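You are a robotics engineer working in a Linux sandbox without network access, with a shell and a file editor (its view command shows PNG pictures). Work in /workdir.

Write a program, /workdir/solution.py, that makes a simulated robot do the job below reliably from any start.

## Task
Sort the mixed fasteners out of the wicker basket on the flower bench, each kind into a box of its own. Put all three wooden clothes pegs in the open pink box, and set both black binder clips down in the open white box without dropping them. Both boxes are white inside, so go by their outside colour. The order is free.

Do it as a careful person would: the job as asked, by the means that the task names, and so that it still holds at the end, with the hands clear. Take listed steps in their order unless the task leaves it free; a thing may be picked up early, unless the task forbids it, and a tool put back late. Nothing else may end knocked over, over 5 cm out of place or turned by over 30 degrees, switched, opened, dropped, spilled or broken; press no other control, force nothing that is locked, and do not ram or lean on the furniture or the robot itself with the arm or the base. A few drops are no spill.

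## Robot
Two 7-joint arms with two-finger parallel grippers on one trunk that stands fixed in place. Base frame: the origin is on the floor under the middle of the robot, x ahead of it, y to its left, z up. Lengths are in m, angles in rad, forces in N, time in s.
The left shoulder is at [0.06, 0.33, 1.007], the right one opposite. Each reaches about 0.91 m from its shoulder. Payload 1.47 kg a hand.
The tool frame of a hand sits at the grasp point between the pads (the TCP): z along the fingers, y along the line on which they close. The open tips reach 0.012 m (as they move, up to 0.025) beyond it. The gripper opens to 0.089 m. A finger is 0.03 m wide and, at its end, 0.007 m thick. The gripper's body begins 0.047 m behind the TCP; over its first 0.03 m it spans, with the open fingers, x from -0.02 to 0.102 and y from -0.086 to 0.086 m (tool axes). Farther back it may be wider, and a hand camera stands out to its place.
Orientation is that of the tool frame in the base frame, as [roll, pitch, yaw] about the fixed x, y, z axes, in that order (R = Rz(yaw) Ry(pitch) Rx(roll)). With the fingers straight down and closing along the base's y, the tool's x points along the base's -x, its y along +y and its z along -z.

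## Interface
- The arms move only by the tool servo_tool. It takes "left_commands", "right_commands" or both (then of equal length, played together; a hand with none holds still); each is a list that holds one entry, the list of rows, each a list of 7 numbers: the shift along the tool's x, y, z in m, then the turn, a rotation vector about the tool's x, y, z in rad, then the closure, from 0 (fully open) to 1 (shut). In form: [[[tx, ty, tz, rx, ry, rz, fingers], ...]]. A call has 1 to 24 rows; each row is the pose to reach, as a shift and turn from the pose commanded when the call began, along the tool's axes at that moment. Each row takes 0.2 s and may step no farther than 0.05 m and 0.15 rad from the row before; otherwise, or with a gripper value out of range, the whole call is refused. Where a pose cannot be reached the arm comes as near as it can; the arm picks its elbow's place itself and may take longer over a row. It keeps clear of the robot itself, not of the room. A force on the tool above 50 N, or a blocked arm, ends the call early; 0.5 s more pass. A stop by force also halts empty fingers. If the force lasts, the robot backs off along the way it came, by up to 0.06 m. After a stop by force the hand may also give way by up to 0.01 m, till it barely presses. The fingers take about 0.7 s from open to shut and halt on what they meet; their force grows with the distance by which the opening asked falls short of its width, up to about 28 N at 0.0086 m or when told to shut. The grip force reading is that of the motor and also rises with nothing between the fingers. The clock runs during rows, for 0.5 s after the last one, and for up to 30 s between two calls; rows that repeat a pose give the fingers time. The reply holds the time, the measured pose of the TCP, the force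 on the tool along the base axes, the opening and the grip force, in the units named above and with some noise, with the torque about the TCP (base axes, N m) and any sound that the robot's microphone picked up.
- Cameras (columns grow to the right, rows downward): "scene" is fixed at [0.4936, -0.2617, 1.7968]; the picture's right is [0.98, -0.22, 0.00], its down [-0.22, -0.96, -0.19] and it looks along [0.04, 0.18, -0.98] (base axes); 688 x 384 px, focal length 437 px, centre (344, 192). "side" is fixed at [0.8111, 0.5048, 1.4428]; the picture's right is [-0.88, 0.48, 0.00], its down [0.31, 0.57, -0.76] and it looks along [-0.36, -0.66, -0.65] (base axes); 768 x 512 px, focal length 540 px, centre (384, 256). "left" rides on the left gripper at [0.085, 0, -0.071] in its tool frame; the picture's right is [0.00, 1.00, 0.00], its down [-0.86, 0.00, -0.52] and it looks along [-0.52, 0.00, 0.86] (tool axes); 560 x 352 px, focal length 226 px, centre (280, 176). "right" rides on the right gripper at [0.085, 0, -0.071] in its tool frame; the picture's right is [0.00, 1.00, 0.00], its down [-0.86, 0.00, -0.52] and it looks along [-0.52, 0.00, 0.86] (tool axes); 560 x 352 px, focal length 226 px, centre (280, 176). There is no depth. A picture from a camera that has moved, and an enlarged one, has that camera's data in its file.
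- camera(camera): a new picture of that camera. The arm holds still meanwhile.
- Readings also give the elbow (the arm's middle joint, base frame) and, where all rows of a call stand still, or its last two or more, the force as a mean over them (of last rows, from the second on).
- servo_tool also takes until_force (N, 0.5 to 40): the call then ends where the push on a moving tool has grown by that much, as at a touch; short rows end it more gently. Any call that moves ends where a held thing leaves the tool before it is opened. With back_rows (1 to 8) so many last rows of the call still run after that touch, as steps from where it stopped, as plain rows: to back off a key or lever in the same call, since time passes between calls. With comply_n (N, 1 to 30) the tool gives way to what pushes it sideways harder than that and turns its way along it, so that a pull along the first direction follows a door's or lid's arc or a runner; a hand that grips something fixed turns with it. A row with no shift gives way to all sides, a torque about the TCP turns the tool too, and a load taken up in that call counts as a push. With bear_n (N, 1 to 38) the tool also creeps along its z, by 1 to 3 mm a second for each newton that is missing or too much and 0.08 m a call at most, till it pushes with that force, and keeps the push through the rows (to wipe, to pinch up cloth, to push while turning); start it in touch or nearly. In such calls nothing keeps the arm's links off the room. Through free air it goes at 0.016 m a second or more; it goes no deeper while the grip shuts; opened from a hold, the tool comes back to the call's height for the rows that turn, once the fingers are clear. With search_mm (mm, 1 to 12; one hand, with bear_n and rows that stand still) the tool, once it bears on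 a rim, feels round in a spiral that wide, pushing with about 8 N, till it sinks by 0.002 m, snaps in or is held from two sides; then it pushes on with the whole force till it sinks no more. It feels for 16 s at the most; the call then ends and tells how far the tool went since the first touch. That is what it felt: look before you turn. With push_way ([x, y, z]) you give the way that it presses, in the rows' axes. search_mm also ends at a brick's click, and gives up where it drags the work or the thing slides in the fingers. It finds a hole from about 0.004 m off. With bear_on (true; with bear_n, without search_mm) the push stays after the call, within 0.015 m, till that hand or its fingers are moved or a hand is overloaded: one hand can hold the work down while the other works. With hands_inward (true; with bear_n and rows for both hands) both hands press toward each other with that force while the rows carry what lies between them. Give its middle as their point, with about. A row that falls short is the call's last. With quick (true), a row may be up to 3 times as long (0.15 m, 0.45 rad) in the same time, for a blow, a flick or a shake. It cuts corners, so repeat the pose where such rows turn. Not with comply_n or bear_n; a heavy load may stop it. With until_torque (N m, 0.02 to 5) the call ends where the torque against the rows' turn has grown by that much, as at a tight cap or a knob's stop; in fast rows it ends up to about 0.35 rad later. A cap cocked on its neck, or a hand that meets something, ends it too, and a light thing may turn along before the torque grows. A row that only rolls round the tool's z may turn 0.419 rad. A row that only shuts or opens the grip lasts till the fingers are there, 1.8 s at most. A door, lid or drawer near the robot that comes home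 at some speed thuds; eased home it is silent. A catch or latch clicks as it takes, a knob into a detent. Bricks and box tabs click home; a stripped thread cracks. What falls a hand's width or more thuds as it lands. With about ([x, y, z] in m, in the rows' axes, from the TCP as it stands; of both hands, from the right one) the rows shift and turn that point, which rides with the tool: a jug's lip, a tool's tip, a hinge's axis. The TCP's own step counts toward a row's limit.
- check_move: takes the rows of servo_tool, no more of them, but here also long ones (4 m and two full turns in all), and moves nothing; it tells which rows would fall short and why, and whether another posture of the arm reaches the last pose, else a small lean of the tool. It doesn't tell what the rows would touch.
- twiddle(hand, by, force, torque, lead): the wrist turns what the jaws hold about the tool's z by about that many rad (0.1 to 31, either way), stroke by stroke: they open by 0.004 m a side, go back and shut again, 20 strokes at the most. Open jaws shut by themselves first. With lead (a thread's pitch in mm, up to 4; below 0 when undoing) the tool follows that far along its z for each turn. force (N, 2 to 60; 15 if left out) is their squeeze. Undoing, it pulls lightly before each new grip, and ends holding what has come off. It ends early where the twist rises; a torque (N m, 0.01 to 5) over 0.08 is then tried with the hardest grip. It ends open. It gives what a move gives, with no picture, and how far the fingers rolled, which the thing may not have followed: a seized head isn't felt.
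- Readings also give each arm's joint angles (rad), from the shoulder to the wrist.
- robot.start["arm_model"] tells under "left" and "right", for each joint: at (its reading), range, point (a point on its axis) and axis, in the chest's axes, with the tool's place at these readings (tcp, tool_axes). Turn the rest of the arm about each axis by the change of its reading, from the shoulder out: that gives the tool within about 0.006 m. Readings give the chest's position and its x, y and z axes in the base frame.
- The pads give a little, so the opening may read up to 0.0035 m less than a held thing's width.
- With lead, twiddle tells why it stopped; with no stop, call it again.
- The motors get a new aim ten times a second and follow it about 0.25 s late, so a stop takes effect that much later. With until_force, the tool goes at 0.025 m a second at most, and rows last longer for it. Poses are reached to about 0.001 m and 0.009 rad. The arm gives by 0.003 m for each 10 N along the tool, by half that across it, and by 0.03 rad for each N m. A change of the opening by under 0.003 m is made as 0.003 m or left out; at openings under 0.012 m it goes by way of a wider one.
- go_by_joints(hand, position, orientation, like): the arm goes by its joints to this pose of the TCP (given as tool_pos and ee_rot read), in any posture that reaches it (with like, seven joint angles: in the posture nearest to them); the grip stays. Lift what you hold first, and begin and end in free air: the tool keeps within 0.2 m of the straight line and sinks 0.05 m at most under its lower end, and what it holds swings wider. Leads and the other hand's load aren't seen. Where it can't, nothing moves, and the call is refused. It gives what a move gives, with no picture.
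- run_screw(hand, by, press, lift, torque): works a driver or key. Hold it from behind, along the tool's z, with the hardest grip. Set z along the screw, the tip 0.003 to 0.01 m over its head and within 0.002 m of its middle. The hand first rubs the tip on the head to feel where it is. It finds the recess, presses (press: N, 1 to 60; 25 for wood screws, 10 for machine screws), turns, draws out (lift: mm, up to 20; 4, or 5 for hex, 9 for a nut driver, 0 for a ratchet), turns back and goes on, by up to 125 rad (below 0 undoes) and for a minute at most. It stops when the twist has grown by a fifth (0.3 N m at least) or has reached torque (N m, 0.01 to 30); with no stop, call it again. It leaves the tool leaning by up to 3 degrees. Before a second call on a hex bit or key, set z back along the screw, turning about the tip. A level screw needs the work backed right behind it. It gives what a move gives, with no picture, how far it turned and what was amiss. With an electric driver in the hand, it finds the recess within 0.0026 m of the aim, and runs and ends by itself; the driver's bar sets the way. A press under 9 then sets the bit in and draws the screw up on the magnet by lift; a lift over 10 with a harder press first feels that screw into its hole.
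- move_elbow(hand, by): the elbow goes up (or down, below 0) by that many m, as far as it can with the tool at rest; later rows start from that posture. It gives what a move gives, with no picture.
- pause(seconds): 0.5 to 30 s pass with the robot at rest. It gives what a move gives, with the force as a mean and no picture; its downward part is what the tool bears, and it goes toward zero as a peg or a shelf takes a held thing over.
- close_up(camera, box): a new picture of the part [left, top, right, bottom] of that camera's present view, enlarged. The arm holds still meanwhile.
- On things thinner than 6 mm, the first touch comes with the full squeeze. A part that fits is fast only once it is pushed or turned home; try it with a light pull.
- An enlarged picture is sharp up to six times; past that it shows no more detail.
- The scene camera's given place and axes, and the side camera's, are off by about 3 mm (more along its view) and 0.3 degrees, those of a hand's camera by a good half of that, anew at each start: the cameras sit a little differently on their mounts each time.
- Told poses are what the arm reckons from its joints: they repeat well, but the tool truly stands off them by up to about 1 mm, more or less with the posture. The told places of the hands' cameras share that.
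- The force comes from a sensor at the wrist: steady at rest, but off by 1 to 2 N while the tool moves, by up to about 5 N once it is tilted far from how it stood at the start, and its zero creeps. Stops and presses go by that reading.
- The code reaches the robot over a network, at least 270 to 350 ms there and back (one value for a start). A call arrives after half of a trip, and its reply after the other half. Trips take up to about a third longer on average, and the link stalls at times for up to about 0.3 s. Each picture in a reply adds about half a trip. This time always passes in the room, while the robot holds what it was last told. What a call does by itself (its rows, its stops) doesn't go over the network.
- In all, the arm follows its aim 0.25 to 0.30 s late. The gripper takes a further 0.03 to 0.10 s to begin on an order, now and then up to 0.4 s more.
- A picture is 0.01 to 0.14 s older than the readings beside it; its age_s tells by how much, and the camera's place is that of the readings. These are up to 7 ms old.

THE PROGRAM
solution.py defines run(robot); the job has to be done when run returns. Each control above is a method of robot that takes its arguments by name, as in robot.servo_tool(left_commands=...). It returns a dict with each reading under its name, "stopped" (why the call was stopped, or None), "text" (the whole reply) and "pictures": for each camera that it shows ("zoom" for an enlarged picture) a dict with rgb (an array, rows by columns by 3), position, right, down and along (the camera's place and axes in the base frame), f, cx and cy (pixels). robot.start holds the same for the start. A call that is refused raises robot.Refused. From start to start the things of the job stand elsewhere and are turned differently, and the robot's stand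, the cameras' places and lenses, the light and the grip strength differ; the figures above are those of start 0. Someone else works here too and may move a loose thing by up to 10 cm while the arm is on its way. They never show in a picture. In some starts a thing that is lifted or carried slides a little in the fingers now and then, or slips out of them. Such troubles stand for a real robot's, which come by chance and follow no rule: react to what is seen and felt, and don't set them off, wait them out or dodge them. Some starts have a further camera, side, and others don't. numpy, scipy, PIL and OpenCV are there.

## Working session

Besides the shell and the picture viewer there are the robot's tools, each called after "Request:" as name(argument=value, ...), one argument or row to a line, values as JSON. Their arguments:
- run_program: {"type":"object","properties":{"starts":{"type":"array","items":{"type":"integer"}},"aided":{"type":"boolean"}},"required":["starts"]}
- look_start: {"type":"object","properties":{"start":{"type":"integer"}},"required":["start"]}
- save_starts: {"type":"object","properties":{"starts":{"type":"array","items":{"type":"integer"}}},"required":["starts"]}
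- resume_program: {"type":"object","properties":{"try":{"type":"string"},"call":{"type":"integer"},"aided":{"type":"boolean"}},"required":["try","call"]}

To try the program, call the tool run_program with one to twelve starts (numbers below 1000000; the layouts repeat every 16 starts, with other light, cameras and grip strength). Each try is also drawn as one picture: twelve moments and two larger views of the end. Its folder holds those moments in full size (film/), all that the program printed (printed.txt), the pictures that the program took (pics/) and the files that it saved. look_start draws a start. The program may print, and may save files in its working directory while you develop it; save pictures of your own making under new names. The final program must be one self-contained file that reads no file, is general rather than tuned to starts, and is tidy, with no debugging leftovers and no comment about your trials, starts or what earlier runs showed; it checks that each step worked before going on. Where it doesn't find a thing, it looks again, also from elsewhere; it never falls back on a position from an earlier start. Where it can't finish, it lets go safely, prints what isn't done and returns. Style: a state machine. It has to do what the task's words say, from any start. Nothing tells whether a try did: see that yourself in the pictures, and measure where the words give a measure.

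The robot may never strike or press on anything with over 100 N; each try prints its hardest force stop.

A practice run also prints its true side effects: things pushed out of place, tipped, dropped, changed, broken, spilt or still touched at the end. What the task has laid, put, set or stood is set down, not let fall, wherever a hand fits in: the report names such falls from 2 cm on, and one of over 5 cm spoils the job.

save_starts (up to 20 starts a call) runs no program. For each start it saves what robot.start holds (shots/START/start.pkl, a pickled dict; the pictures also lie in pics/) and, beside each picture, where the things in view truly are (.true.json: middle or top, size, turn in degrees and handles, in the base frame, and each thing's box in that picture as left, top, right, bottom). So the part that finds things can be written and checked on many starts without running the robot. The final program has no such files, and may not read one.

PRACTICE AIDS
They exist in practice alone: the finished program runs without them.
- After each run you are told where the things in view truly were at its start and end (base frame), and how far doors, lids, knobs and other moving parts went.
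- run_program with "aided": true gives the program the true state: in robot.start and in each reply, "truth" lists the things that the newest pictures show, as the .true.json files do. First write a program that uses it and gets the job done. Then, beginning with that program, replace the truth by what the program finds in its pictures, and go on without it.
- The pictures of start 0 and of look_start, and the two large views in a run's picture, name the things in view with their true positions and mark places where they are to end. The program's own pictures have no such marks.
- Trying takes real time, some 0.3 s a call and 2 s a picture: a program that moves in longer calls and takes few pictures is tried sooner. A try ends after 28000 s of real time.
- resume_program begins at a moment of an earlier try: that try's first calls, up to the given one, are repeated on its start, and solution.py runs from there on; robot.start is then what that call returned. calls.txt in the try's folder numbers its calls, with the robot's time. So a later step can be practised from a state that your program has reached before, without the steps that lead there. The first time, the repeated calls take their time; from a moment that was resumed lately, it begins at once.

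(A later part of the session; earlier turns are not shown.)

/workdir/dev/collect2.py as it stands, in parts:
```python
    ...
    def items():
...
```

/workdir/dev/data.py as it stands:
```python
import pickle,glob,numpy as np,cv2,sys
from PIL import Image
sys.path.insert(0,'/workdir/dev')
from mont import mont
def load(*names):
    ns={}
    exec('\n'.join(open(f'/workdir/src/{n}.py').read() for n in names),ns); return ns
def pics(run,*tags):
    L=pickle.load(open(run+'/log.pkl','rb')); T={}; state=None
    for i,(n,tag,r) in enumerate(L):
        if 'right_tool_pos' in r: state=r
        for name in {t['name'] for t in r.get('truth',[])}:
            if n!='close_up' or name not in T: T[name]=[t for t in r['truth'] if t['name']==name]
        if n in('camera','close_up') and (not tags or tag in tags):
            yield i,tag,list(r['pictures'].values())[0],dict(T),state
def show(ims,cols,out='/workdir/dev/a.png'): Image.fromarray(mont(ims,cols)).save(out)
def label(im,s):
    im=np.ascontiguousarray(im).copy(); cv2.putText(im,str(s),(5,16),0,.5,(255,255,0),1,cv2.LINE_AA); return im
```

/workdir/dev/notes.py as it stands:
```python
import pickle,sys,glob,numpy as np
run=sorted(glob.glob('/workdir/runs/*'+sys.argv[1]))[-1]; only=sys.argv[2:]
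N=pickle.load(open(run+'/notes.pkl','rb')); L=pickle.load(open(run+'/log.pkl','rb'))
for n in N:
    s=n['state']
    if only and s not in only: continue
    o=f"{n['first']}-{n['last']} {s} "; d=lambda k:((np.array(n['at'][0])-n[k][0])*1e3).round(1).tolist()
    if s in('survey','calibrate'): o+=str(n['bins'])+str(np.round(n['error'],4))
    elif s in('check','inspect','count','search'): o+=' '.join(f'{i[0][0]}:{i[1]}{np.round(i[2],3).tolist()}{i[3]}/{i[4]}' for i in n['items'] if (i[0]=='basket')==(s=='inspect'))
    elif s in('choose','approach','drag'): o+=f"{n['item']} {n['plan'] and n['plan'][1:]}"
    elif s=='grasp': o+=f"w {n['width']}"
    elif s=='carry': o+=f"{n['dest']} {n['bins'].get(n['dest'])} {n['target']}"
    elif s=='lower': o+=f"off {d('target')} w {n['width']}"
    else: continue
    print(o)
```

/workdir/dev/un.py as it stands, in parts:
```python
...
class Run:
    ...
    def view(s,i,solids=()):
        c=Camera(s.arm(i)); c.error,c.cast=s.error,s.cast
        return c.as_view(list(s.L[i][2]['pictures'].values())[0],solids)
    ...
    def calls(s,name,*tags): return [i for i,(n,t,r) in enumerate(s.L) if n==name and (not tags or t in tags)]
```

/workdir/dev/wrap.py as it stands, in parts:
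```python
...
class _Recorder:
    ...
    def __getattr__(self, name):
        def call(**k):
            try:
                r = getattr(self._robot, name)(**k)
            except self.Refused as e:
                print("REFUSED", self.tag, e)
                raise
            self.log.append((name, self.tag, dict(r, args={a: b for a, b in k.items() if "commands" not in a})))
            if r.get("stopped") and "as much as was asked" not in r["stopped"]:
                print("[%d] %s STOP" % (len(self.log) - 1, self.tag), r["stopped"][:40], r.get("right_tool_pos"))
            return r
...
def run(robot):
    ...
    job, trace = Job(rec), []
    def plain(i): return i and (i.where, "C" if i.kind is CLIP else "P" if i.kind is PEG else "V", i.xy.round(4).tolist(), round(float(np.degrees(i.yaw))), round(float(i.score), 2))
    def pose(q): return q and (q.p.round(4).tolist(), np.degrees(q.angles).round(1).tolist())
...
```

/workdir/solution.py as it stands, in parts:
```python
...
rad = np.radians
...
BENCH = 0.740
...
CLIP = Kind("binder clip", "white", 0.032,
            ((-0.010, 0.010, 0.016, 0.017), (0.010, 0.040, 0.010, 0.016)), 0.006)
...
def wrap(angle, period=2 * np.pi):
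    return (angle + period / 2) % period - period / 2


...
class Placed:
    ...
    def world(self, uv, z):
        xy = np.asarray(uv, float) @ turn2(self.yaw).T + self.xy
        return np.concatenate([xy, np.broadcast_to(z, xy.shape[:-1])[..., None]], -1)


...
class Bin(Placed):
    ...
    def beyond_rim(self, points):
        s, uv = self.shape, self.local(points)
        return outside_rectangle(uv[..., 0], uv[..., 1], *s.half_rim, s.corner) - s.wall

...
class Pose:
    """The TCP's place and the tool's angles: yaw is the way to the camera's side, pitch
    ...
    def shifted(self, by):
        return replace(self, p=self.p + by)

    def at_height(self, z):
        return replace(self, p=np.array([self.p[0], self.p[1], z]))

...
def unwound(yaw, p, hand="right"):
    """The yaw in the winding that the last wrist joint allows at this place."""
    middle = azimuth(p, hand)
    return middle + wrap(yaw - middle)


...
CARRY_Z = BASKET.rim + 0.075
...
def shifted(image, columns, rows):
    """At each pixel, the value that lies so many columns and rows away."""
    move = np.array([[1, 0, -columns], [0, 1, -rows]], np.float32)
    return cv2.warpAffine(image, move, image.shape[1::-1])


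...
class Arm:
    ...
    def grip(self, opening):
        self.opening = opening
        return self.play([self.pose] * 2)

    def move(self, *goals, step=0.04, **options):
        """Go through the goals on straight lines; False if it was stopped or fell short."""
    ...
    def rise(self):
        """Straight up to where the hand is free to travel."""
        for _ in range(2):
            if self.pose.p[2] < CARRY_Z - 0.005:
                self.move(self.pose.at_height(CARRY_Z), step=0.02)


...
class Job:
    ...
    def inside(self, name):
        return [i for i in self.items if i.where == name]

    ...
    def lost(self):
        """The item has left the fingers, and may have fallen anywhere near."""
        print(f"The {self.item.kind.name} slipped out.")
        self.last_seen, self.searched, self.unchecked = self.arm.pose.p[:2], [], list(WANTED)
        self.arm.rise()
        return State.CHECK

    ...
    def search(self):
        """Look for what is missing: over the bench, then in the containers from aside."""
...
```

```bash
cd /workdir; cat > dev/faults.py <<'E'


# ---- development only: faults put in on purpose, to practise the recovery paths
import os as _os, re as _re


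def _inject(job, rec):
    m = _re.search(r"start(\d+)", _os.getcwd())
    key = int(m.group(1)) if m else round(rec.start["right_tool_pos"][0] * 1e4)
    fault = FAULTS[key % len(FAULTS)] if not isinstance(FAULTS, dict) else FAULTS.get(key)
    print("fault", key, fault)
    if not fault: return
    what, kind, *a = fault
    state = {"drop": "carry", "shift": "carry", "late": "lower"}[what]
    plain, done = getattr(job, state), []
    def hooked():
        if done or (job.item.kind is CLIP) != (kind == "C"): return plain()
        done.append(1); arm = job.arm
        if what == "drop":
            where, uv, yaw, z = a
            if where == "runner":
                spots = [np.array([x, y, BENCH]) for x in np.arange(.44, .62, .02) for y in np.arange(-.42, -.08, .02)]
                p = min(spots, key=lambda p: abs(min(b.beyond_rim(p) for b in job.bins.values()) - uv))
            else: p = job.bins[where].world(uv, 0.0)
            q = Pose(np.array([p[0], p[1], CARRY_Z]), unwound(rad(yaw), p), rad(15))
            arm.move(q); arm.move(q.at_height(z)); arm.grip(0.06); arm.rise(); arm.grip(0.0)
            return job.lost()
        name = job.destination; by = np.array(a[0])
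        job.bins[name] = replace(job.bins[name], xy=job.bins[name].xy + by)
        for i in job.inside(name): i.xy = i.xy + by
        if what == "late":
            job.target = job.target.shifted((*by, 0)); arm.move(job.target.at_height(CARRY_Z))
        return plain()
    setattr(job, state, hooked)
E
python3 - <<'E'
p='dev/wrap.py'; s=open(p).read()
if '_inject' not in s:
    s=s.replace("    def plain(i): return","    if 'FAULTS' in globals(): _inject(job, rec)\n    def plain(i): return")
open(p,'w').write(s)
E
cat > dev/build.sh <<'E'
#!/bin/sh
cd /workdir; cat src/[a-g]_*.py > solution.py
[ "$1" = final ] || cat dev/wrap.py >> solution.py
[ "$1" = faults ] && cat dev/faults.py dev/fault_list.py >> solution.py
python3 -c "import runpy; runpy.run_path('solution.py')" && wc -l solution.py
E
cat > dev/fault_list.py <<'E'

FAULTS = [("drop", "C", "runner", 0.06, 40, 0.945), ("drop", "P", "runner", 0.02, 40, 0.945), ("drop", "C", "pink", (0.0, 0.01), 40, 0.945),
          ("drop", "P", "white", (0.01, 0.0), 60, 0.945), ("drop", "C", "basket", (0.135, 0.08), 60, 0.93), ("late", "C", (0.03, 0.02))]
E
dev/build.sh faults; ls runs/015_start49; head -c 600 runs/015_start49/calls.txt
```

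```text
1352 solution.py
calls.txt
film
film.png
log.pkl
notes.pkl
pics
printed.txt
solution.py
1 2.5 s servo_tool
2 8.3 s servo_tool
3 10.3 s servo_tool
4 10.7 s camera
5 16.2 s servo_tool
6 16.6 s camera
7 22.8 s servo_tool
8 23.2 s camera
9 29.1 s servo_tool
10 30.4 s servo_tool
11 30.9 s camera
12 35.2 s servo_tool
13 35.6 s camera
14 36.2 s close_up
15 48.0 s servo_tool
16 48.4 s camera
17 48.9 s close_up
18 52.1 s servo_tool
19 58.5 s servo_tool
20 61.3 s servo_tool
21 63.0 s servo_tool
22 65.7 s servo_tool
23 69.4 s servo_tool
24 69.9 s camera
25 70.5 s close_up
26 82.6 s servo_tool
27 82.9 s camera
28 83.5 s close_up
29 86.6 s servo_tool
30 93.0 s servo_tool
31 95.8 s servo_tool
```

Request:
run_program(
  starts=[66,67,68,69,70,71],
  aided=true,
)

```text
start 66: the program ran to its end; ended at 539 s after 203 calls; force stops 0; side effects: none; picture: runs/016_start66/film.png
truly, at the start (base frame, m): clothes peg middle [0.525, 0.08, 0.751], turned -90.0 degrees; gift box middle [0.626, -0.262, 0.788], turned -94.0 degrees; clothes peg middle [0.585, 0.01, 0.751], turned -90.0 degrees; clothes peg middle [0.55, 0.16, 0.751], turned -90.0 degrees; binder clip middle [0.58, 0.095, 0.751], turned -90.0 degrees; gift box middle [0.449, -0.423, 0.788], turned 0.0 degrees; binder clip middle [0.53, 0.01, 0.751], turned -90.0 degrees; wicker basket middle [0.53, 0.1, 0.805], turned -90.0 degrees; clothes peg jaw middle [0.55, 0.155, 0.76], turned to -0.0 degrees (shut 0.0, open 17.0); clothes peg jaw middle [0.525, 0.075, 0.76], turned to -0.0 degrees (shut 0.0, open 17.0); binder clip jaw middle [0.58, 0.09, 0.761], turned to -0.0 degrees (shut 0.0, open 28.0); binder clip jaw middle [0.53, 0.005, 0.761], turned to -0.0 degrees (shut 0.0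, open 28.0); clothes peg jaw middle [0.585, 0.005, 0.76], turned to -0.0 degrees (shut 0.0, open 17.0)
truly, at the end (base frame, m): clothes peg middle [0.617, -0.235, 0.747], turned -140.0 degrees; gift box middle [0.627, -0.262, 0.788], turned -93.0 degrees; clothes peg middle [0.638, -0.244, 0.747], turned -132.0 degrees; clothes peg middle [0.654, -0.278, 0.747], turned -137.0 degrees; binder clip middle [0.48, -0.393, 0.747], turned -134.0 degrees; gift box middle [0.449, -0.423, 0.788], turned 0.0 degrees; binder clip middle [0.542, -0.359, 0.754], turned 125.0 degrees; clothes peg jaw middle [0.614, -0.237, 0.756], turned to -0.0 degrees (shut 0.0, open 17.0); clothes peg jaw middle [0.635, -0.248, 0.756], turned to -0.0 degrees (shut 0.0, open 17.0); clothes peg jaw middle [0.651, -0.281, 0.756], turned to -0.0 degrees (shut 0.0, open 17.0); binder clip jaw middle [0.542, -0.359, 0.743], turned to -0.0 degrees (shut 0.0, open 28.0); binder clip jaw middle [0.477, -0.396, 0.757], turned to -0.0 degrees (shut 0.0, open 28.0); black paper offcut middle [0.807, -0.197, 0.744], its own corners [[0.733, -0.14, 0.756], [0.75, -0.255, 0.751], [0.875, -0.279, 0.741], [0.869, -0.115, 0.74]], 100% lying open; gold wrapping sheet middle [0.787, -0.373, 0.747], its own corners [[0.699, -0.301, 0.75], [0.715, -0.462, 0.74], [0.874, -0.448, 0.74], [0.86, -0.284, 0.74]], 100% lying open; short maroon offcut middle [0.836, -0.209, 0.742], its own corners [[0.795, -0.181, 0.742], [0.78, -0.256, 0.748], [0.891, -0.284, 0.741], [0.878, -0.115, 0.74]], 100% lying open; wicker basket middle [0.53, 0.1, 0.805], turned -90.0 degrees
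truly, parts that move: clothes peg jaw turns from 0 (shut) to 17 (open) degrees: -0 at the start, -0 to -0 on the way, -0 at the end; clothes peg jaw turns from 0 (shut) to 17 (open) degrees: -0 at the start, -0 to -0 on the way, -0 at the end; binder clip jaw turns from 0 (shut) to 28 (open) degrees: -0 at the start, -0 to -0 on the way, -0 at the end; binder clip jaw turns from 0 (shut) to 28 (open) degrees: -0 at the start, -0 to -0 on the way, -0 at the end; clothes peg jaw turns from 0 (shut) to 17 (open) degrees: -0 at the start, -0 to -0 on the way, -0 at the end; binder clip jaw turns from 0 (shut) to 28 (open) degrees: -0 at the start, -0 to -0 on the way, -0 at the end; tool drawer slides from 0 (shut) to 300 (open) mm: 0 at the start, 0 to 0 on the way, 0 at the end; clothes peg jaw turns from 0 (shut) to 17 (open) degrees: -0 at the start, -0 to -0 on the way, -0 at the end
fault 66 ('drop', 'C', 'runner', 0.06, 40, 0.945)
The binder clip slipped out.
Not done: 1 binder clip(s) not seen in the white box.
su grP+ grP+ grC grP+ grC+ co se

start 67: the program ran to its end; ended at 668 s after 263 calls; force stops 0; side effects: peg on the floor; picture: runs/016_start67/film.png
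truly, at the start (base frame, m): clothes peg middle [0.575, 0.03, 0.751], turned -90.0 degrees; gift box middle [0.57, -0.436, 0.788], turned -20.0 degrees; clothes peg middle [0.635, -0.04, 0.751], turned -90.0 degrees; clothes peg middle [0.6, 0.11, 0.751], turned -90.0 degrees; binder clip middle [0.63, 0.045, 0.751], turned -90.0 degrees; gift box middle [0.52, -0.25, 0.788], turned -90.0 degrees; binder clip middle [0.58, -0.04, 0.751], turned -90.0 degrees; wicker basket middle [0.58, 0.05, 0.805], turned -90.0 degrees; clothes peg jaw middle [0.6, 0.105, 0.76], turned to -0.0 degrees (shut 0.0, open 17.0); clothes peg jaw middle [0.575, 0.025, 0.76], turned to -0.0 degrees (shut 0.0, open 17.0); binder clip jaw middle [0.63, 0.04, 0.761], turned to -0.0 degrees (shut 0.0, open 28.0); binder clip jaw middle [0.58, -0.045, 0.761], turned to -0.0 degrees (shut 0.0, open 28.0); clothes peg jaw middle [0.635, -0.045, 0.76], turned to -0.0 degrees (shut 0.0, open 17.0)
truly, at the end (base frame, m): clothes peg middle [0.566, -0.408, 0.747], turned -155.0 degrees; gift box middle [0.57, -0.437, 0.788], turned -19.0 degrees; clothes peg middle [0.591, -0.457, 0.747], turned -152.0 degrees; clothes peg middle [0.088, -0.375, 0.005], turned 107.0 degrees; binder clip middle [0.506, -0.268, 0.747], turned 48.0 degrees; gift box middle [0.52, -0.25, 0.788], turned -90.0 degrees; binder clip middle [0.55, -0.219, 0.747], turned -134.0 degrees; clothes peg jaw middle [0.563, -0.41, 0.756], turned to -0.0 degrees (shut 0.0, open 17.0); clothes peg jaw middle [0.587, -0.459, 0.756], turned to -0.0 degrees (shut 0.0, open 17.0); binder clip jaw middle [0.51, -0.265, 0.757], turned to -0.0 degrees (shut 0.0, open 28.0); binder clip jaw middle [0.546, -0.222, 0.757], turned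 to -0.0 degrees (shut 0.0, open 28.0)
truly, parts that move: clothes peg jaw turns from 0 (shut) to 17 (open) degrees: -0 at the start, -0 to -0 on the way, -0 at the end; clothes peg jaw turns from 0 (shut) to 17 (open) degrees: -0 at the start, -0 to -0 on the way, -0 at the end; binder clip jaw turns from 0 (shut) to 28 (open) degrees: -0 at the start, -0 to -0 on the way, -0 at the end; binder clip jaw turns from 0 (shut) to 28 (open) degrees: -0 at the start, -0 to -0 on the way, -0 at the end; clothes peg jaw turns from 0 (shut) to 17 (open) degrees: -0 at the start, -0 to -0 on the way, -0 at the end; tool drawer slides from 0 (shut) to 300 (open) mm: 0 at the start, 0 to 0 on the way, 0 at the end; ribbon drawer slides from 0 (shut) to 300 (open) mm: 0 at the start, 0 to 0 on the way, 0 at the end; clothes peg jaw turns from 0 (shut) to 17 (open) degrees: -0 at the start, -0 to -0 on the way, -0 at the end
fault 67 ('drop', 'P', 'runner', 0.02, 40, 0.945)
[1] park STOP stopped in row 8 (left hand): the arm wa [0.3375, -0.2001, 1.1192]
The clothes peg slipped out.
Not done: 1 clothes peg(s) not seen in the pink box.
su grP grP+ grC+ grP+ grC+ co se grP co se

start 68: the program ran to its end; ended at 513 s after 203 calls; force stops 0; side effects: none; picture: runs/016_start68/film.png
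truly, at the start (base frame, m): clothes peg middle [0.525, 0.08, 0.751], turned -90.0 degrees; gift box middle [0.63, -0.2, 0.788], turned -90.0 degrees; clothes peg middle [0.585, 0.01, 0.751], turned -90.0 degrees; clothes peg middle [0.55, 0.16, 0.751], turned -90.0 degrees; binder clip middle [0.58, 0.095, 0.751], turned -90.0 degrees; gift box middle [0.456, -0.31, 0.788], turned 129.0 degrees; binder clip middle [0.53, 0.01, 0.751], turned -90.0 degrees; wicker basket middle [0.53, 0.1, 0.805], turned -90.0 degrees; binder clip jaw middle [0.53, 0.005, 0.761], turned to -0.0 degrees (shut 0.0, open 28.0); clothes peg jaw middle [0.525, 0.075, 0.76], turned to -0.0 degrees (shut 0.0, open 17.0); clothes peg jaw middle [0.585, 0.005, 0.76], turned to -0.0 degrees (shut 0.0, open 17.0); clothes peg jaw middle [0.55, 0.155, 0.76], turned to -0.0 degrees (shut 0.0, open 17.0); binder clip jaw middle [0.58, 0.09, 0.761], turned to -0.0 degrees (shut 0.0, open 28.0)
truly, at the end (base frame, m): clothes peg middle [0.619, -0.173, 0.747], turned -135.0 degrees; gift box middle [0.632, -0.201, 0.788], turned -90.0 degrees; clothes peg middle [0.642, -0.18, 0.747], turned -122.0 degrees; clothes peg middle [0.663, -0.218, 0.747], turned -142.0 degrees; binder clip middle [0.46, -0.266, 0.747], turned -95.0 degrees; gift box middle [0.456, -0.31, 0.788], turned 129.0 degrees; binder clip middle [0.671, -0.181, 0.759], turned -103.0 degrees; binder clip jaw middle [0.46, -0.271, 0.757], turned to -0.0 degrees (shut 0.0, open 28.0); clothes peg jaw middle [0.616, -0.176, 0.756], turned to -0.0 degrees (shut 0.0, open 17.0); clothes peg jaw middle [0.639, -0.184, 0.756], turned to -0.0 degrees (shut 0.0, open 17.0); clothes peg jaw middle [0.66, -0.221, 0.756], turned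 to -0.0 degrees (shut 0.0, open 17.0); binder clip jaw middle [0.68, -0.188, 0.759], turned to -0.0 degrees (shut 0.0, open 28.0)
truly, parts that move: binder clip jaw turns from 0 (shut) to 28 (open) degrees: -0 at the start, -0 to -0 on the way, -0 at the end; clothes peg jaw turns from 0 (shut) to 17 (open) degrees: -0 at the start, -0 to -0 on the way, -0 at the end; clothes peg jaw turns from 0 (shut) to 17 (open) degrees: -0 at the start, -0 to -0 on the way, -0 at the end; clothes peg jaw turns from 0 (shut) to 17 (open) degrees: -0 at the start, -0 to -0 on the way, -0 at the end; binder clip jaw turns from 0 (shut) to 28 (open) degrees: -0 at the start, -0 to -0 on the way, -0 at the end; binder clip jaw turns from 0 (shut) to 28 (open) degrees: -0 at the start, -0 to -0 on the way, -0 at the end; tool drawer slides from 0 (shut) to 300 (open) mm: 0 at the start, 0 to 0 on the way, 0 at the end; clothes peg jaw turns from 0 (shut) to 17 (open) degrees: -0 at the start, -0 to -0 on the way, -0 at the end
fault 68 ('drop', 'C', 'pink', (0.0, 0.01), 40, 0.945)
The binder clip slipped out.
Not done: 1 binder clip(s) not seen in the white box.
su grP+ grP+ grC grP+ grC+ co se

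start 69: the program ran to its end; ended at 988 s after 382 calls; force stops 0; side effects: none; picture: runs/016_start69/film.png
truly, at the start (base frame, m): clothes peg middle [0.525, 0.13, 0.751], turned -90.0 degrees; gift box middle [0.618, -0.17, 0.788], turned -83.0 degrees; clothes peg middle [0.585, 0.06, 0.751], turned -90.0 degrees; clothes peg middle [0.55, 0.21, 0.751], turned -90.0 degrees; binder clip middle [0.58, 0.145, 0.751], turned -90.0 degrees; gift box middle [0.437, -0.194, 0.788], turned 106.0 degrees; binder clip middle [0.53, 0.06, 0.751], turned -90.0 degrees; wicker basket middle [0.53, 0.15, 0.805], turned -90.0 degrees; clothes peg jaw middle [0.525, 0.125, 0.76], turned to -0.0 degrees (shut 0.0, open 17.0); clothes peg jaw middle [0.55, 0.205, 0.76], turned to -0.0 degrees (shut 0.0, open 17.0); binder clip jaw middle [0.53, 0.055, 0.761], turned to -0.0 degrees (shut 0.0, open 28.0); binder clip jaw middle [0.58, 0.14, 0.761], turned to -0.0 degrees (shut 0.0, open 28.0); clothes peg jaw middle [0.585, 0.055, 0.76], turned to -0.0 degrees (shut 0.0, open 17.0)
truly, at the end (base frame, m): clothes peg middle [0.477, -0.217, 0.749], turned -106.0 degrees; gift box middle [0.618, -0.17, 0.788], turned -83.0 degrees; clothes peg middle [0.6, -0.141, 0.747], turned -128.0 degrees; clothes peg middle [0.648, -0.181, 0.747], turned -127.0 degrees; binder clip middle [0.42, -0.236, 0.747], turned 61.0 degrees; gift box middle [0.44, -0.198, 0.788], turned 106.0 degrees; binder clip middle [0.417, -0.183, 0.747], turned -34.0 degrees; wicker basket middle [0.53, 0.15, 0.805], turned -90.0 degrees; clothes peg jaw middle [0.597, -0.144, 0.756], turned to -0.0 degrees (shut 0.0, open 17.0)
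truly, parts that move: clothes peg jaw turns from 0 (shut) to 17 (open) degrees: -0 at the start, -0 to -0 on the way, -0 at the end; clothes peg jaw turns from 0 (shut) to 17 (open) degrees: -0 at the start, -0 to -0 on the way, -0 at the end; binder clip jaw turns from 0 (shut) to 28 (open) degrees: -0 at the start, -0 to -0 on the way, -0 at the end; binder clip jaw turns from 0 (shut) to 28 (open) degrees: -0 at the start, -0 to -0 on the way, -0 at the end; clothes peg jaw turns from 0 (shut) to 17 (open) degrees: -0 at the start, -0 to -0 on the way, -0 at the end; binder clip jaw turns from 0 (shut) to 28 (open) degrees: -0 at the start, -0 to -0 on the way, -0 at the end; tool drawer slides from 0 (shut) to 300 (open) mm: 0 at the start, 0 to 0 on the way, 0 at the end; ribbon drawer slides from 0 (shut) to 300 (open) mm: 0 at the start, 0 to 0 on the way, 0 at the end
fault 69 ('drop', 'P', 'white', (0.01, 0.0), 60, 0.945)
The clothes peg slipped out.
Not done: 1 clothes peg(s) not seen in the pink box.
su grP grP+ grC+ grP+ grC+ drP drV drV drV drV drV co se grP co se grP co drV co se drP co se drP co se co se grP

start 70: the program ran to its end; ended at 413 s after 153 calls; force stops 0; side effects: none; picture: runs/016_start70/film.png
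truly, at the start (base frame, m): clothes peg middle [0.475, 0.08, 0.751], turned -90.0 degrees; gift box middle [0.489, -0.384, 0.788], turned -25.0 degrees; clothes peg middle [0.535, 0.01, 0.751], turned -90.0 degrees; clothes peg middle [0.5, 0.16, 0.751], turned -90.0 degrees; binder clip middle [0.53, 0.095, 0.751], turned -90.0 degrees; gift box middle [0.433, -0.163, 0.788], turned 4.0 degrees; binder clip middle [0.48, 0.01, 0.751], turned -90.0 degrees; wicker basket middle [0.48, 0.1, 0.805], turned -90.0 degrees; clothes peg jaw middle [0.475, 0.075, 0.76], turned to -0.0 degrees (shut 0.0, open 17.0); clothes peg jaw middle [0.5, 0.155, 0.76], turned to -0.0 degrees (shut 0.0, open 17.0); binder clip jaw middle [0.48, 0.005, 0.761], turned to -0.0 degrees (shut 0.0, open 28.0); binder clip jaw middle [0.53, 0.09, 0.761], turned to -0.0 degrees (shut 0.0, open 28.0); clothes peg jaw middle [0.535, 0.005, 0.76], turned to -0.0 degrees (shut 0.0, open 17.0)
truly, at the end (base frame, m): clothes peg middle [0.507, -0.407, 0.747], turned -158.0 degrees; gift box middle [0.489, -0.384, 0.788], turned -25.0 degrees; clothes peg middle [0.508, -0.376, 0.747], turned -161.0 degrees; clothes peg middle [0.487, -0.353, 0.747], turned -162.0 degrees; binder clip middle [0.436, -0.188, 0.747], turned 140.0 degrees; gift box middle [0.433, -0.163, 0.788], turned 4.0 degrees; binder clip middle [0.463, -0.128, 0.757], turned -133.0 degrees; binder clip jaw middle [0.433, -0.186, 0.757], turned to -0.0 degrees (shut 0.0, open 28.0); binder clip jaw middle [0.462, -0.129, 0.747], turned to -0.0 degrees (shut 0.0, open 28.0); clothes peg jaw middle [0.483, -0.355, 0.756], turned to -0.0 degrees (shut 0.0, open 17.0); wicker basket middle [0.48, 0.1, 0.805], turned -90.0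 degrees; clothes peg jaw middle [0.504, -0.377, 0.756], turned to -0.0 degrees (shut 0.0, open 17.0); clothes peg jaw middle [0.503, -0.408, 0.756], turned to -0.0 degrees (shut 0.0, open 17.0)
truly, parts that move: clothes peg jaw turns from 0 (shut) to 17 (open) degrees: -0 at the start, -0 to -0 on the way, -0 at the end; clothes peg jaw turns from 0 (shut) to 17 (open) degrees: -0 at the start, -0 to -0 on the way, -0 at the end; binder clip jaw turns from 0 (shut) to 28 (open) degrees: -0 at the start, -0 to -0 on the way, -0 at the end; binder clip jaw turns from 0 (shut) to 28 (open) degrees: -0 at the start, -0 to -0 on the way, -0 at the end; clothes peg jaw turns from 0 (shut) to 17 (open) degrees: -0 at the start, -0 to -0 on the way, -0 at the end; binder clip jaw turns from 0 (shut) to 28 (open) degrees: -0 at the start, -0 to -0 on the way, -0 at the end; tool drawer slides from 0 (shut) to 300 (open) mm: 0 at the start, 0 to 0 on the way, 0 at the end; ribbon drawer slides from 0 (shut) to 300 (open) mm: 0 at the start, 0 to 0 on the way, 0 at the end
fault 70 ('drop', 'C', 'basket', (0.135, 0.08), 60, 0.93)
The binder clip slipped out.
Done: three pegs are in the pink box and two clips in the white one.
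su grP+ grP+ grC grC+ grP+ grC+ co

start 71: the program ran to its end; ended at 373 s after 141 calls; force stops 0; side effects: none; picture: runs/016_start71/film.png
truly, at the start (base frame, m): clothes peg middle [0.525, 0.03, 0.751], turned -90.0 degrees; gift box middle [0.543, -0.458, 0.788], turned -69.0 degrees; clothes peg middle [0.585, -0.04, 0.751], turned -90.0 degrees; clothes peg middle [0.55, 0.11, 0.751], turned -90.0 degrees; binder clip middle [0.58, 0.045, 0.751], turned -90.0 degrees; gift box middle [0.476, -0.235, 0.788], turned -97.0 degrees; binder clip middle [0.53, -0.04, 0.751], turned -90.0 degrees; wicker basket middle [0.53, 0.05, 0.805], turned -90.0 degrees; clothes peg jaw middle [0.55, 0.105, 0.76], turned to -0.0 degrees (shut 0.0, open 17.0); clothes peg jaw middle [0.525, 0.025, 0.76], turned to -0.0 degrees (shut 0.0, open 17.0); binder clip jaw middle [0.58, 0.04, 0.761], turned to -0.0 degrees (shut 0.0, open 28.0); binder clip jaw middle [0.53, -0.045, 0.761], turned to -0.0 degrees (shut 0.0, open 28.0)
truly, at the end (base frame, m): clothes peg middle [0.574, -0.462, 0.747], turned -113.0 degrees; gift box middle [0.543, -0.458, 0.788], turned -69.0 degrees; clothes peg middle [0.547, -0.437, 0.747], turned -112.0 degrees; clothes peg middle [0.522, -0.437, 0.747], turned -116.0 degrees; binder clip middle [0.475, -0.268, 0.747], turned 131.0 degrees; gift box middle [0.477, -0.235, 0.788], turned -97.0 degrees; binder clip middle [0.514, -0.209, 0.747], turned -143.0 degrees; binder clip jaw middle [0.472, -0.264, 0.757], turned to -0.0 degrees (shut 0.0, open 28.0); binder clip jaw middle [0.51, -0.212, 0.757], turned to -0.0 degrees (shut 0.0, open 28.0); clothes peg jaw middle [0.52, -0.441, 0.756], turned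 to -0.0 degrees (shut 0.0, open 17.0); clothes peg jaw middle [0.546, -0.441, 0.756], turned to -0.0 degrees (shut 0.0, open 17.0); clothes peg jaw middle [0.572, -0.466, 0.756], turned to -0.0 degrees (shut 0.0, open 17.0); wicker basket middle [0.53, 0.05, 0.805], turned -90.0 degrees
truly, parts that move: clothes peg jaw turns from 0 (shut) to 17 (open) degrees: -0 at the start, -0 to -0 on the way, -0 at the end; clothes peg jaw turns from 0 (shut) to 17 (open) degrees: -0 at the start, -0 to -0 on the way, -0 at the end; binder clip jaw turns from 0 (shut) to 28 (open) degrees: -0 at the start, -0 to -0 on the way, -0 at the end; binder clip jaw turns from 0 (shut) to 28 (open) degrees: -0 at the start, -0 to -0 on the way, -0 at the end; binder clip jaw turns from 0 (shut) to 28 (open) degrees: -0 at the start, -0 to -0 on the way, -0 at the end; clothes peg jaw turns from 0 (shut) to 17 (open) degrees: -0 at the start, -0 to -0 on the way, -0 at the end; tool drawer slides from 0 (shut) to 300 (open) mm: 0 at the start, 0 to 0 on the way, 0 at the end; ribbon drawer slides from 0 (shut) to 300 (open) mm: 0 at the start, 0 to 0 on the way, 0 at the end
fault 71 ('late', 'C', (0.03, 0.02))
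Done: three pegs are in the pink box and two clips in the white one.
su grP+ grP+ grC lo+ grP+ grC+ co
```

```bash
cd /workdir/dev; python3 - <<'E'
from un import *
R=Run('016_start67'); r=R.L[1][2]; print(r['stopped']); s=R.L[0][2]
for k in ('left_tool_pos','left_joint angles','left_elbow','right_tool_pos','left_contact_force'): print(k,s[k],r[k])
for name,xy in (('016_start66',(.542,-.359)),):
    R=Run(name)
    print([(i,R.view(i).position[:2].round(2).tolist()) for i in R.calls('close_up','search') if np.linalg.norm(R.view(i).position[:2]-xy)<.15])
E
python3 notes.py 016_start67 search choose approach grasp | cut -c1-170 | tail -7; python3 notes.py 016_start68 check count | cut -c1-200 | tail -4; python3 notes.py 016_start69 drag grasp approach check| cut -c1-170 | sed -n '16,40p'
```

```text
stopped in row 8 (left hand): the arm was blocked (forearm on something outside); the commanded pose is now the measured one
left_tool_pos [0.4387, 0.1486, 1.0684] [0.2928, 0.3079, 1.1396]
left_joint angles [1.426, -0.323, -0.834, 1.958, -0.241, 1.408, -2.484] [1.127, -0.988, -0.461, 2.154, -0.408, 1.888, -2.421]
left_elbow [0.09, 0.394, 1.296] [-0.013, 0.538, 1.2079]
right_tool_pos [0.3372, -0.1989, 1.1198] [0.3375, -0.2001, 1.1192]
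left_contact_force [0.0, 0.0, 0.0] [-0.5, 0.1, 0.2]
[(130, [0.52, -0.36]), (133, [0.52, -0.22]), (136, [0.4, -0.36]), (142, [0.64, -0.36]), (148, [0.52, -0.5]), (193, [0.43, -0.45]), (196, [0.48, -0.4]), (199, [0.65, -0.29]), (202, [0.61, -0.24])]
123-122 choose ('basket', 'C', [0.6287, 0.0312], 88, 0.65) ([87.6, 0.0, -12.0], np.float64(0.044))
129-176 search p:P[0.565, -0.409]-154/0.89 p:P[0.589, -0.457]-152/0.88 w:C[0.537, -0.231]45/0.92 w:C[0.514, -0.257]-130/0.65 b:P[0.441, 0.27]86/0.55
177-176 choose ('bench', 'P', [0.4413, 0.2698], 86, 0.55) ([85.7, 10.0, -6.0], np.float64(0.022))
177-179 approach ('bench', 'P', [0.4361, 0.2799], 96, 0.43) ([95.6, 10.0, -9.0], np.float64(0.022))
180-184 grasp w 0.0
188-187 choose ('bench', 'P', [0.4361, 0.2799], 96, 0.43) ([95.6, 10.0, -9.0], np.float64(0.022))
194-262 search w:C[0.537, -0.23]45/0.81 w:C[0.516, -0.257]-132/0.79 p:P[0.589, -0.457]-153/0.95 p:P[0.565, -0.409]-155/0.9
69-74 check p:P[0.62, -0.174]45/0.9 p:P[0.66, -0.214]41/0.86
94-96 check p:P[0.643, -0.181]58/0.95 p:P[0.621, -0.174]45/0.9 p:P[0.665, -0.219]37/0.87
116-118 check p:P[0.643, -0.181]58/0.95 p:P[0.621, -0.174]45/0.9 p:P[0.665, -0.219]37/0.87 w:C[0.46, -0.283]86/0.92
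122-127 count p:P[0.642, -0.181]58/0.94 p:P[0.621, -0.174]45/0.91 p:P[0.664, -0.219]37/0.89 w:C[0.459, -0.282]82/0.75
119-121 check p:P[0.602, -0.142]53/0.9 p:P[0.65, -0.181]52/0.88 w:P[0.479, -0.207]74/0.85 w:C[0.427, -0.219]-121/0.76 w:C[0.428, -0.188]144/0.65
125-133 drag ('white', 'P', [0.4796, -0.2057], 74, 0.89) None
134-136 check p:P[0.602, -0.142]53/0.9 p:P[0.65, -0.181]52/0.88 w:V[0.474, -0.204]71/0.98 w:C[0.427, -0.218]-119/0.74 w:C[0.427, -0.187]143/0.48
140-143 drag ('white', 'V', [0.4738, -0.2041], 70, 0.98) None
144-146 check p:P[0.602, -0.142]53/0.9 p:P[0.65, -0.181]52/0.88 w:V[0.474, -0.204]71/0.98 w:C[0.426, -0.219]-118/0.54 w:C[0.428, -0.186]144/0.45
150-158 drag ('white', 'V', [0.4737, -0.2036], 71, 0.97) None
159-161 check p:P[0.602, -0.142]53/0.9 p:P[0.65, -0.181]52/0.88 w:V[0.483, -0.219]70/0.98 w:C[0.43, -0.223]-121/0.76 w:C[0.431, -0.192]145/0.65
165-168 drag ('white', 'V', [0.4833, -0.2185], 69, 0.97) None
169-171 check p:P[0.602, -0.142]53/0.9 p:P[0.65, -0.181]52/0.88 w:V[0.483, -0.218]70/0.98 w:C[0.428, -0.223]-118/0.6 w:C[0.43, -0.191]143/0.44
175-178 drag ('white', 'V', [0.4832, -0.2181], 69, 0.98) None
179-181 check p:P[0.602, -0.142]53/0.9 p:P[0.65, -0.181]52/0.88 w:V[0.483, -0.218]70/0.98 w:C[0.428, -0.223]-118/0.6 w:C[0.43, -0.188]-66/0.42
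185-188 drag ('white', 'V', [0.4834, -0.2179], 69, 0.98) None
189-191 check p:P[0.602, -0.142]53/0.9 p:P[0.65, -0.181]52/0.88 w:V[0.484, -0.218]70/0.98 w:C[0.429, -0.223]-118/0.61 w:C[0.43, -0.191]143/0.44
210-212 approach ('bench', 'P', [0.3887, -0.0994], 84, 0.58) ([-95.7, 10.0, 0.0], np.float64(0.022))
213-217 grasp w 0.0
218-217 check p:P[0.602, -0.142]52/0.92 p:P[0.65, -0.181]52/0.88 w:V[0.483, -0.218]70/0.99 w:C[0.428, -0.222]-117/0.65 w:C[0.43, -0.187]-87/0.42
230-232 approach ('bench', 'P', [0.3899, -0.0548], 97, 0.5) ([97.0, 10.0, 0.0], np.float64(0.022))
233-232 check p:P[0.602, -0.142]52/0.92 p:P[0.65, -0.181]52/0.88 w:V[0.483, -0.218]70/0.99 w:C[0.429, -0.222]-117/0.66 w:C[0.43, -0.187]-87/0.43 b:P[0.39, -0.096]85/0.56
236-238 approach ('bench', 'P', [0.3888, -0.0998], 84, 0.55) ([-95.7, 10.0, 0.0], np.float64(0.022))
239-243 grasp w 0.0
244-243 check p:P[0.602, -0.142]52/0.92 p:P[0.65, -0.181]52/0.88 w:V[0.483, -0.218]70/0.99 w:C[0.429, -0.222]-117/0.66 w:C[0.43, -0.187]-87/0.43
253-256 drag ('white', 'V', [0.4836, -0.2188], 69, 0.97) None
257-259 check p:P[0.602, -0.142]52/0.92 p:P[0.65, -0.182]52/0.88 w:V[0.484, -0.219]70/0.98 w:C[0.43, -0.222]-120/0.77 w:C[0.431, -0.191]143/0.5
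272-274 approach ('bench', 'P', [0.3901, -0.0552], 97, 0.53) ([97.2, 10.0, 0.0], np.float64(0.022))
275-274 check p:P[0.602, -0.142]52/0.92 p:P[0.65, -0.181]52/0.88 w:V[0.484, -0.219]70/0.99 w:C[0.43, -0.223]-120/0.77 w:C[0.431, -0.192]144/0.51 b:P[0.391, -0.096]85/0.6
```

View /workdir/runs/016_start67/film.png

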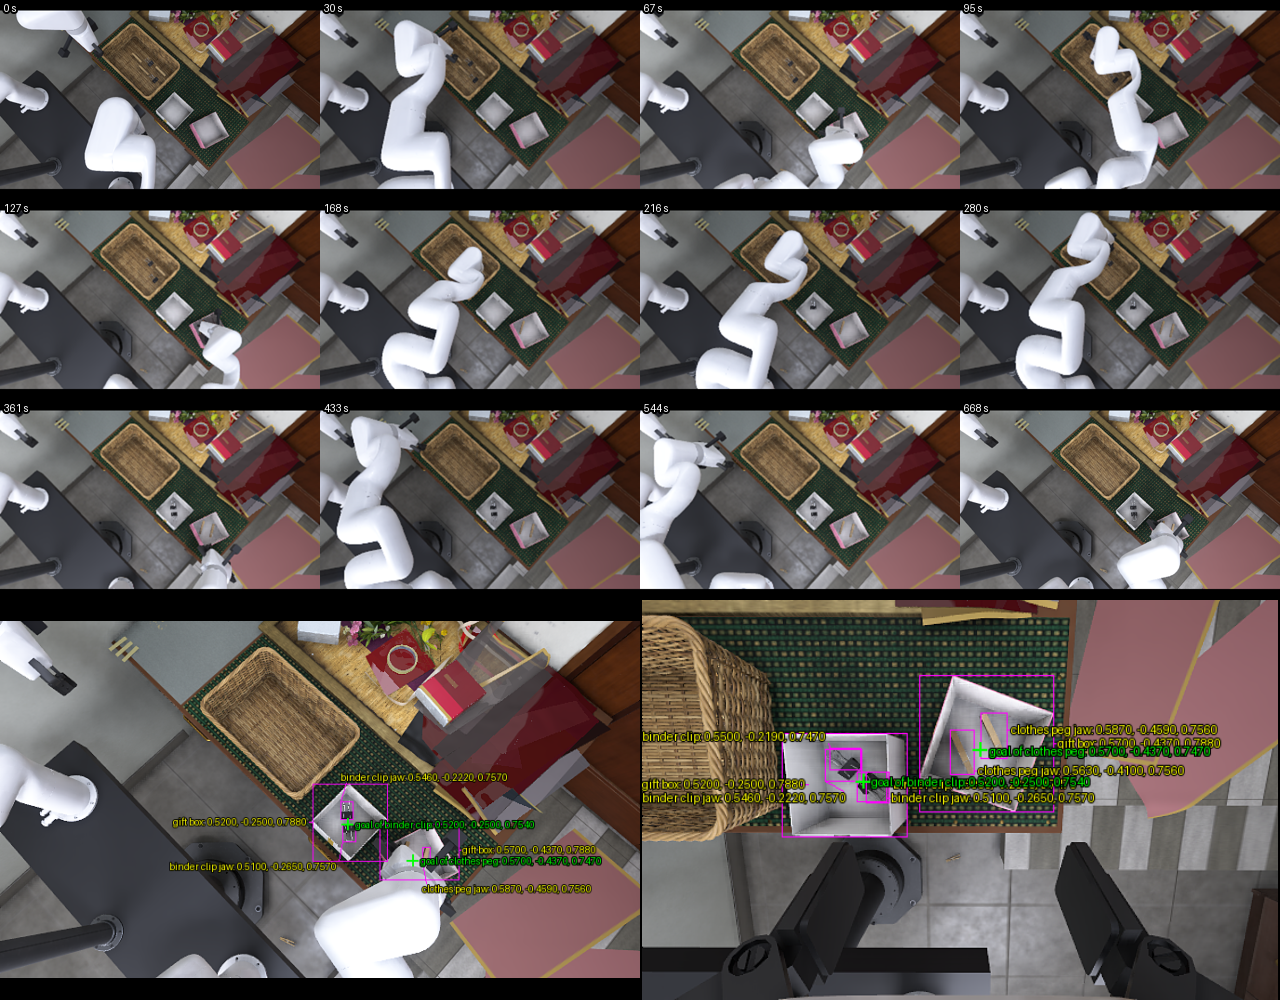

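```bash
cd /workdir/dev; python3 - <<'E'
import pickle,glob,numpy as np
for p in sorted(glob.glob('/workdir/runs/01[3-6]*')):
    L=pickle.load(open(p+'/log.pkl','rb')); s,r=L[0][2],L[1][2]
    T=[x[2] for x in L if 'right_elbow' in x[2]]; E=np.array([t['right_elbow'] for t in T])
    print(p[-2:],np.round(s['left_tool_pos'],2),np.round(s['left_elbow'],2),'->',np.round(r['left_elbow'],2),'| right elbow',E.min(0).round(2),E.max(0).round(2))
E
```

```text
50 [0.37 0.14 1.15] [0.03 0.37 1.3 ] -> [-0.1   0.48  1.21] | right elbow [-0.1  -0.53  1.14] [ 0.32 -0.09  1.3 ]
48 [0.36 0.16 1.14] [0.04 0.42 1.29] -> [-0.06  0.53  1.19] | right elbow [-0.17 -0.5   1.  ] [ 0.34 -0.04  1.3 ]
49 [0.38 0.1  1.11] [0.04 0.35 1.3 ] -> [-0.1   0.47  1.21] | right elbow [-0.11 -0.58  1.09] [ 0.33 -0.12  1.3 ]
51 [0.38 0.1  1.13] [0.05 0.36 1.3 ] -> [-0.09  0.48  1.21] | right elbow [-0.07 -0.55  1.12] [ 0.33 -0.14  1.3 ]
52 [0.37 0.13 1.13] [0.04 0.39 1.3 ] -> [-0.09  0.5   1.2 ] | right elbow [-0.07 -0.49  1.12] [ 0.28 -0.05  1.3 ]
53 [0.43 0.18 1.08] [0.08 0.42 1.29] -> [-0.04  0.55  1.18] | right elbow [-0.11 -0.55  1.1 ] [ 0.32 -0.1   1.3 ]
54 [0.38 0.1  1.13] [0.04 0.35 1.3 ] -> [-0.1   0.47  1.21] | right elbow [-0.13 -0.42  1.04] [ 0.28 -0.04  1.3 ]
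55 [0.45 0.12 1.06] [0.08 0.34 1.3 ] -> [-0.09  0.49  1.21] | right elbow [-0.09 -0.55  1.19] [ 0.26 -0.14  1.3 ]
56 [0.44 0.14 1.07] [0.08 0.36 1.3 ] -> [-0.08  0.51  1.2 ] | right elbow [-0.1  -0.58  1.14] [ 0.32 -0.13  1.3 ]
49 [0.38 0.1  1.11] [0.04 0.35 1.3 ] -> [-0.1   0.47  1.21] | right elbow [-0.12 -0.44  0.98] [ 0.29 -0.03  1.3 ]
57 [0.37 0.14 1.08] [0.03 0.4  1.3 ] -> [-0.08  0.5   1.2 ] | right elbow [-0.06 -0.49  1.07] [ 0.28 -0.05  1.3 ]
58 [0.36 0.15 1.15] [0.04 0.41 1.29] -> [-0.07  0.52  1.19] | right elbow [-0.14 -0.52  1.12] [ 0.31 -0.13  1.3 ]
59 [0.37 0.13 1.09] [0.03 0.39 1.3 ] -> [-0.09  0.5   1.2 ] | right elbow [-0.05 -0.48  1.06] [ 0.29 -0.06  1.3 ]
60 [0.36 0.16 1.13] [0.03 0.42 1.29] -> [-0.07  0.52  1.2 ] | right elbow [-0.08 -0.43  1.12] [ 0.28 -0.06  1.3 ]
61 [0.35 0.18 1.12] [0.01 0.42 1.28] -> [-0.09  0.5   1.2 ] | right elbow [-0.15 -0.59  1.  ] [ 0.34 -0.08  1.3 ]
62 [0.36 0.16 1.09] [0.03 0.43 1.29] -> [-0.07  0.52  1.19] | right elbow [-0.05 -0.47  1.02] [ 0.31 -0.04  1.3 ]
63 [0.37 0.13 1.14] [0.02 0.37 1.3 ] -> [-0.1   0.47  1.21] | right elbow [-0.1  -0.52  1.18] [ 0.27 -0.14  1.3 ]
66 [0.43 0.18 1.08] [0.04 0.36 1.3 ] -> [-0.1   0.47  1.21] | right elbow [-0.17 -0.6   1.04] [ 0.32 -0.07  1.3 ]
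67 [0.44 0.15 1.07] [0.09 0.39 1.3 ] -> [-0.01  0.54  1.21] | right elbow [-0.17 -0.57  1.08] [ 0.33 -0.07  1.3 ]
68 [0.37 0.12 1.13] [0.03 0.36 1.3 ] -> [-0.1   0.47  1.21] | right elbow [-0.11 -0.6   0.98] [ 0.31 -0.08  1.3 ]
69 [0.36 0.16 1.11] [0.03 0.43 1.29] -> [-0.07  0.52  1.19] | right elbow [-0.16 -0.56  1.11] [ 0.31 -0.11  1.3 ]
70 [0.36 0.15 1.08] [0.03 0.41 1.29] -> [-0.08  0.51  1.2 ] | right elbow [-0.13 -0.44  1.04] [ 0.28 -0.03  1.3 ]
71 [0.37 0.13 1.13] [0.04 0.38 1.3 ] -> [-0.09  0.5   1.2 ] | right elbow [-0.11 -0.55  1.18] [ 0.28 -0.14  1.3 ]
```

```bash
cd /workdir/dev; python3 - <<'E'
from un import *
R=Run('016_start67'); s=R.L[0][2]
for k,p in s['pictures'].items(): print(k,np.round(p['position'],2),np.round(p['along'],2))
print(R.L[1][2]['text'][:900])
print([ (t['name'],np.round(t.get('centre',t.get('top',0)),2).tolist()) for t in s['truth'] if t['name'] not in('clothes peg','binder clip','gift box') and 'jaw' not in t['name']])
ims=[cv2.resize(p['rgb'],(640,int(640*p['rgb'].shape[0]/p['rgb'].shape[1]))) for p in s['pictures'].values()]
ims+=[cv2.resize(p['rgb'],(640,int(640*p['rgb'].shape[0]/p['rgb'].shape[1]))) for p in R.L[1][2].get('pictures',{}).values()]
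show(ims,2)
E
ls ../runs/016_start67/film; cat ../runs/016_start67/printed.txt | head
```

```text
scene [ 0.36 -0.3   1.8 ] [ 0.15  0.14 -0.98]
right [ 0.25 -0.2   1.19] [ 0.52 -0.   -0.86]
left [0.35 0.15 1.14] [ 0.52 -0.   -0.86]
side [ 1.01 -0.65  1.94] [-0.41  0.36 -0.84]
t: 2.2
left_tool_pos: [0.2928, 0.3079, 1.1396]
left_ee_rot: [-3.142, 0.009, 3.14]
left_contact_force: [-0.5, 0.1, 0.2]
left_moment: [-0.02, -0.05, 0.02]
left_width: 0.0887
left_grip_force: 0.0
left_joint angles: [1.127, -0.988, -0.461, 2.154, -0.408, 1.888, -2.421]
left_elbow: [-0.013, 0.538, 1.2079]
right_tool_pos: [0.3375, -0.2001, 1.1192]
right_ee_rot: [3.14, -0.002, 3.142]
right_contact_force: [0.0, -0.3, -0.1]
right_moment: [0.03, -0.01, 0.0]
right_width: 0.0887
right_grip_force: 0.0
right_joint angles: [1.115, -0.641, -0.436, 2.101, -0.255, 1.634, -2.402]
right_elbow: [0.02, -0.463, 1.27]
left joints allow a turn about the tool's z of: [1.92, -6.283]
the left forearm leant on something, up to 70 N
chest position: [0.0002, -0.0013, 1.0071]
chest axes: [[1.0, 0.0001, -0.0003], [-0.0001, 1.0, 0.0015], [0.0003, -0.0015, 1.0]]
hardest press of base, trunk or arm so far: 69 N
stops so fa
[('wicker basket', [0.58, 0.05, 0.8])]
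00_0s.png
01_30s.png
02_67s.png
03_95s.png
04_127s.png
05_168s.png
06_216s.png
07_280s.png
08_361s.png
09_433s.png
10_544s.png
11_668s.png
fault 67 ('drop', 'P', 'runner', 0.02, 40, 0.945)
[1] park STOP stopped in row 8 (left hand): the arm wa [0.3375, -0.2001, 1.1192]
The clothes peg slipped out.
Not done: 1 clothes peg(s) not seen in the pink box.
su grP grP+ grC+ grP+ grC+ co se grP co se
```

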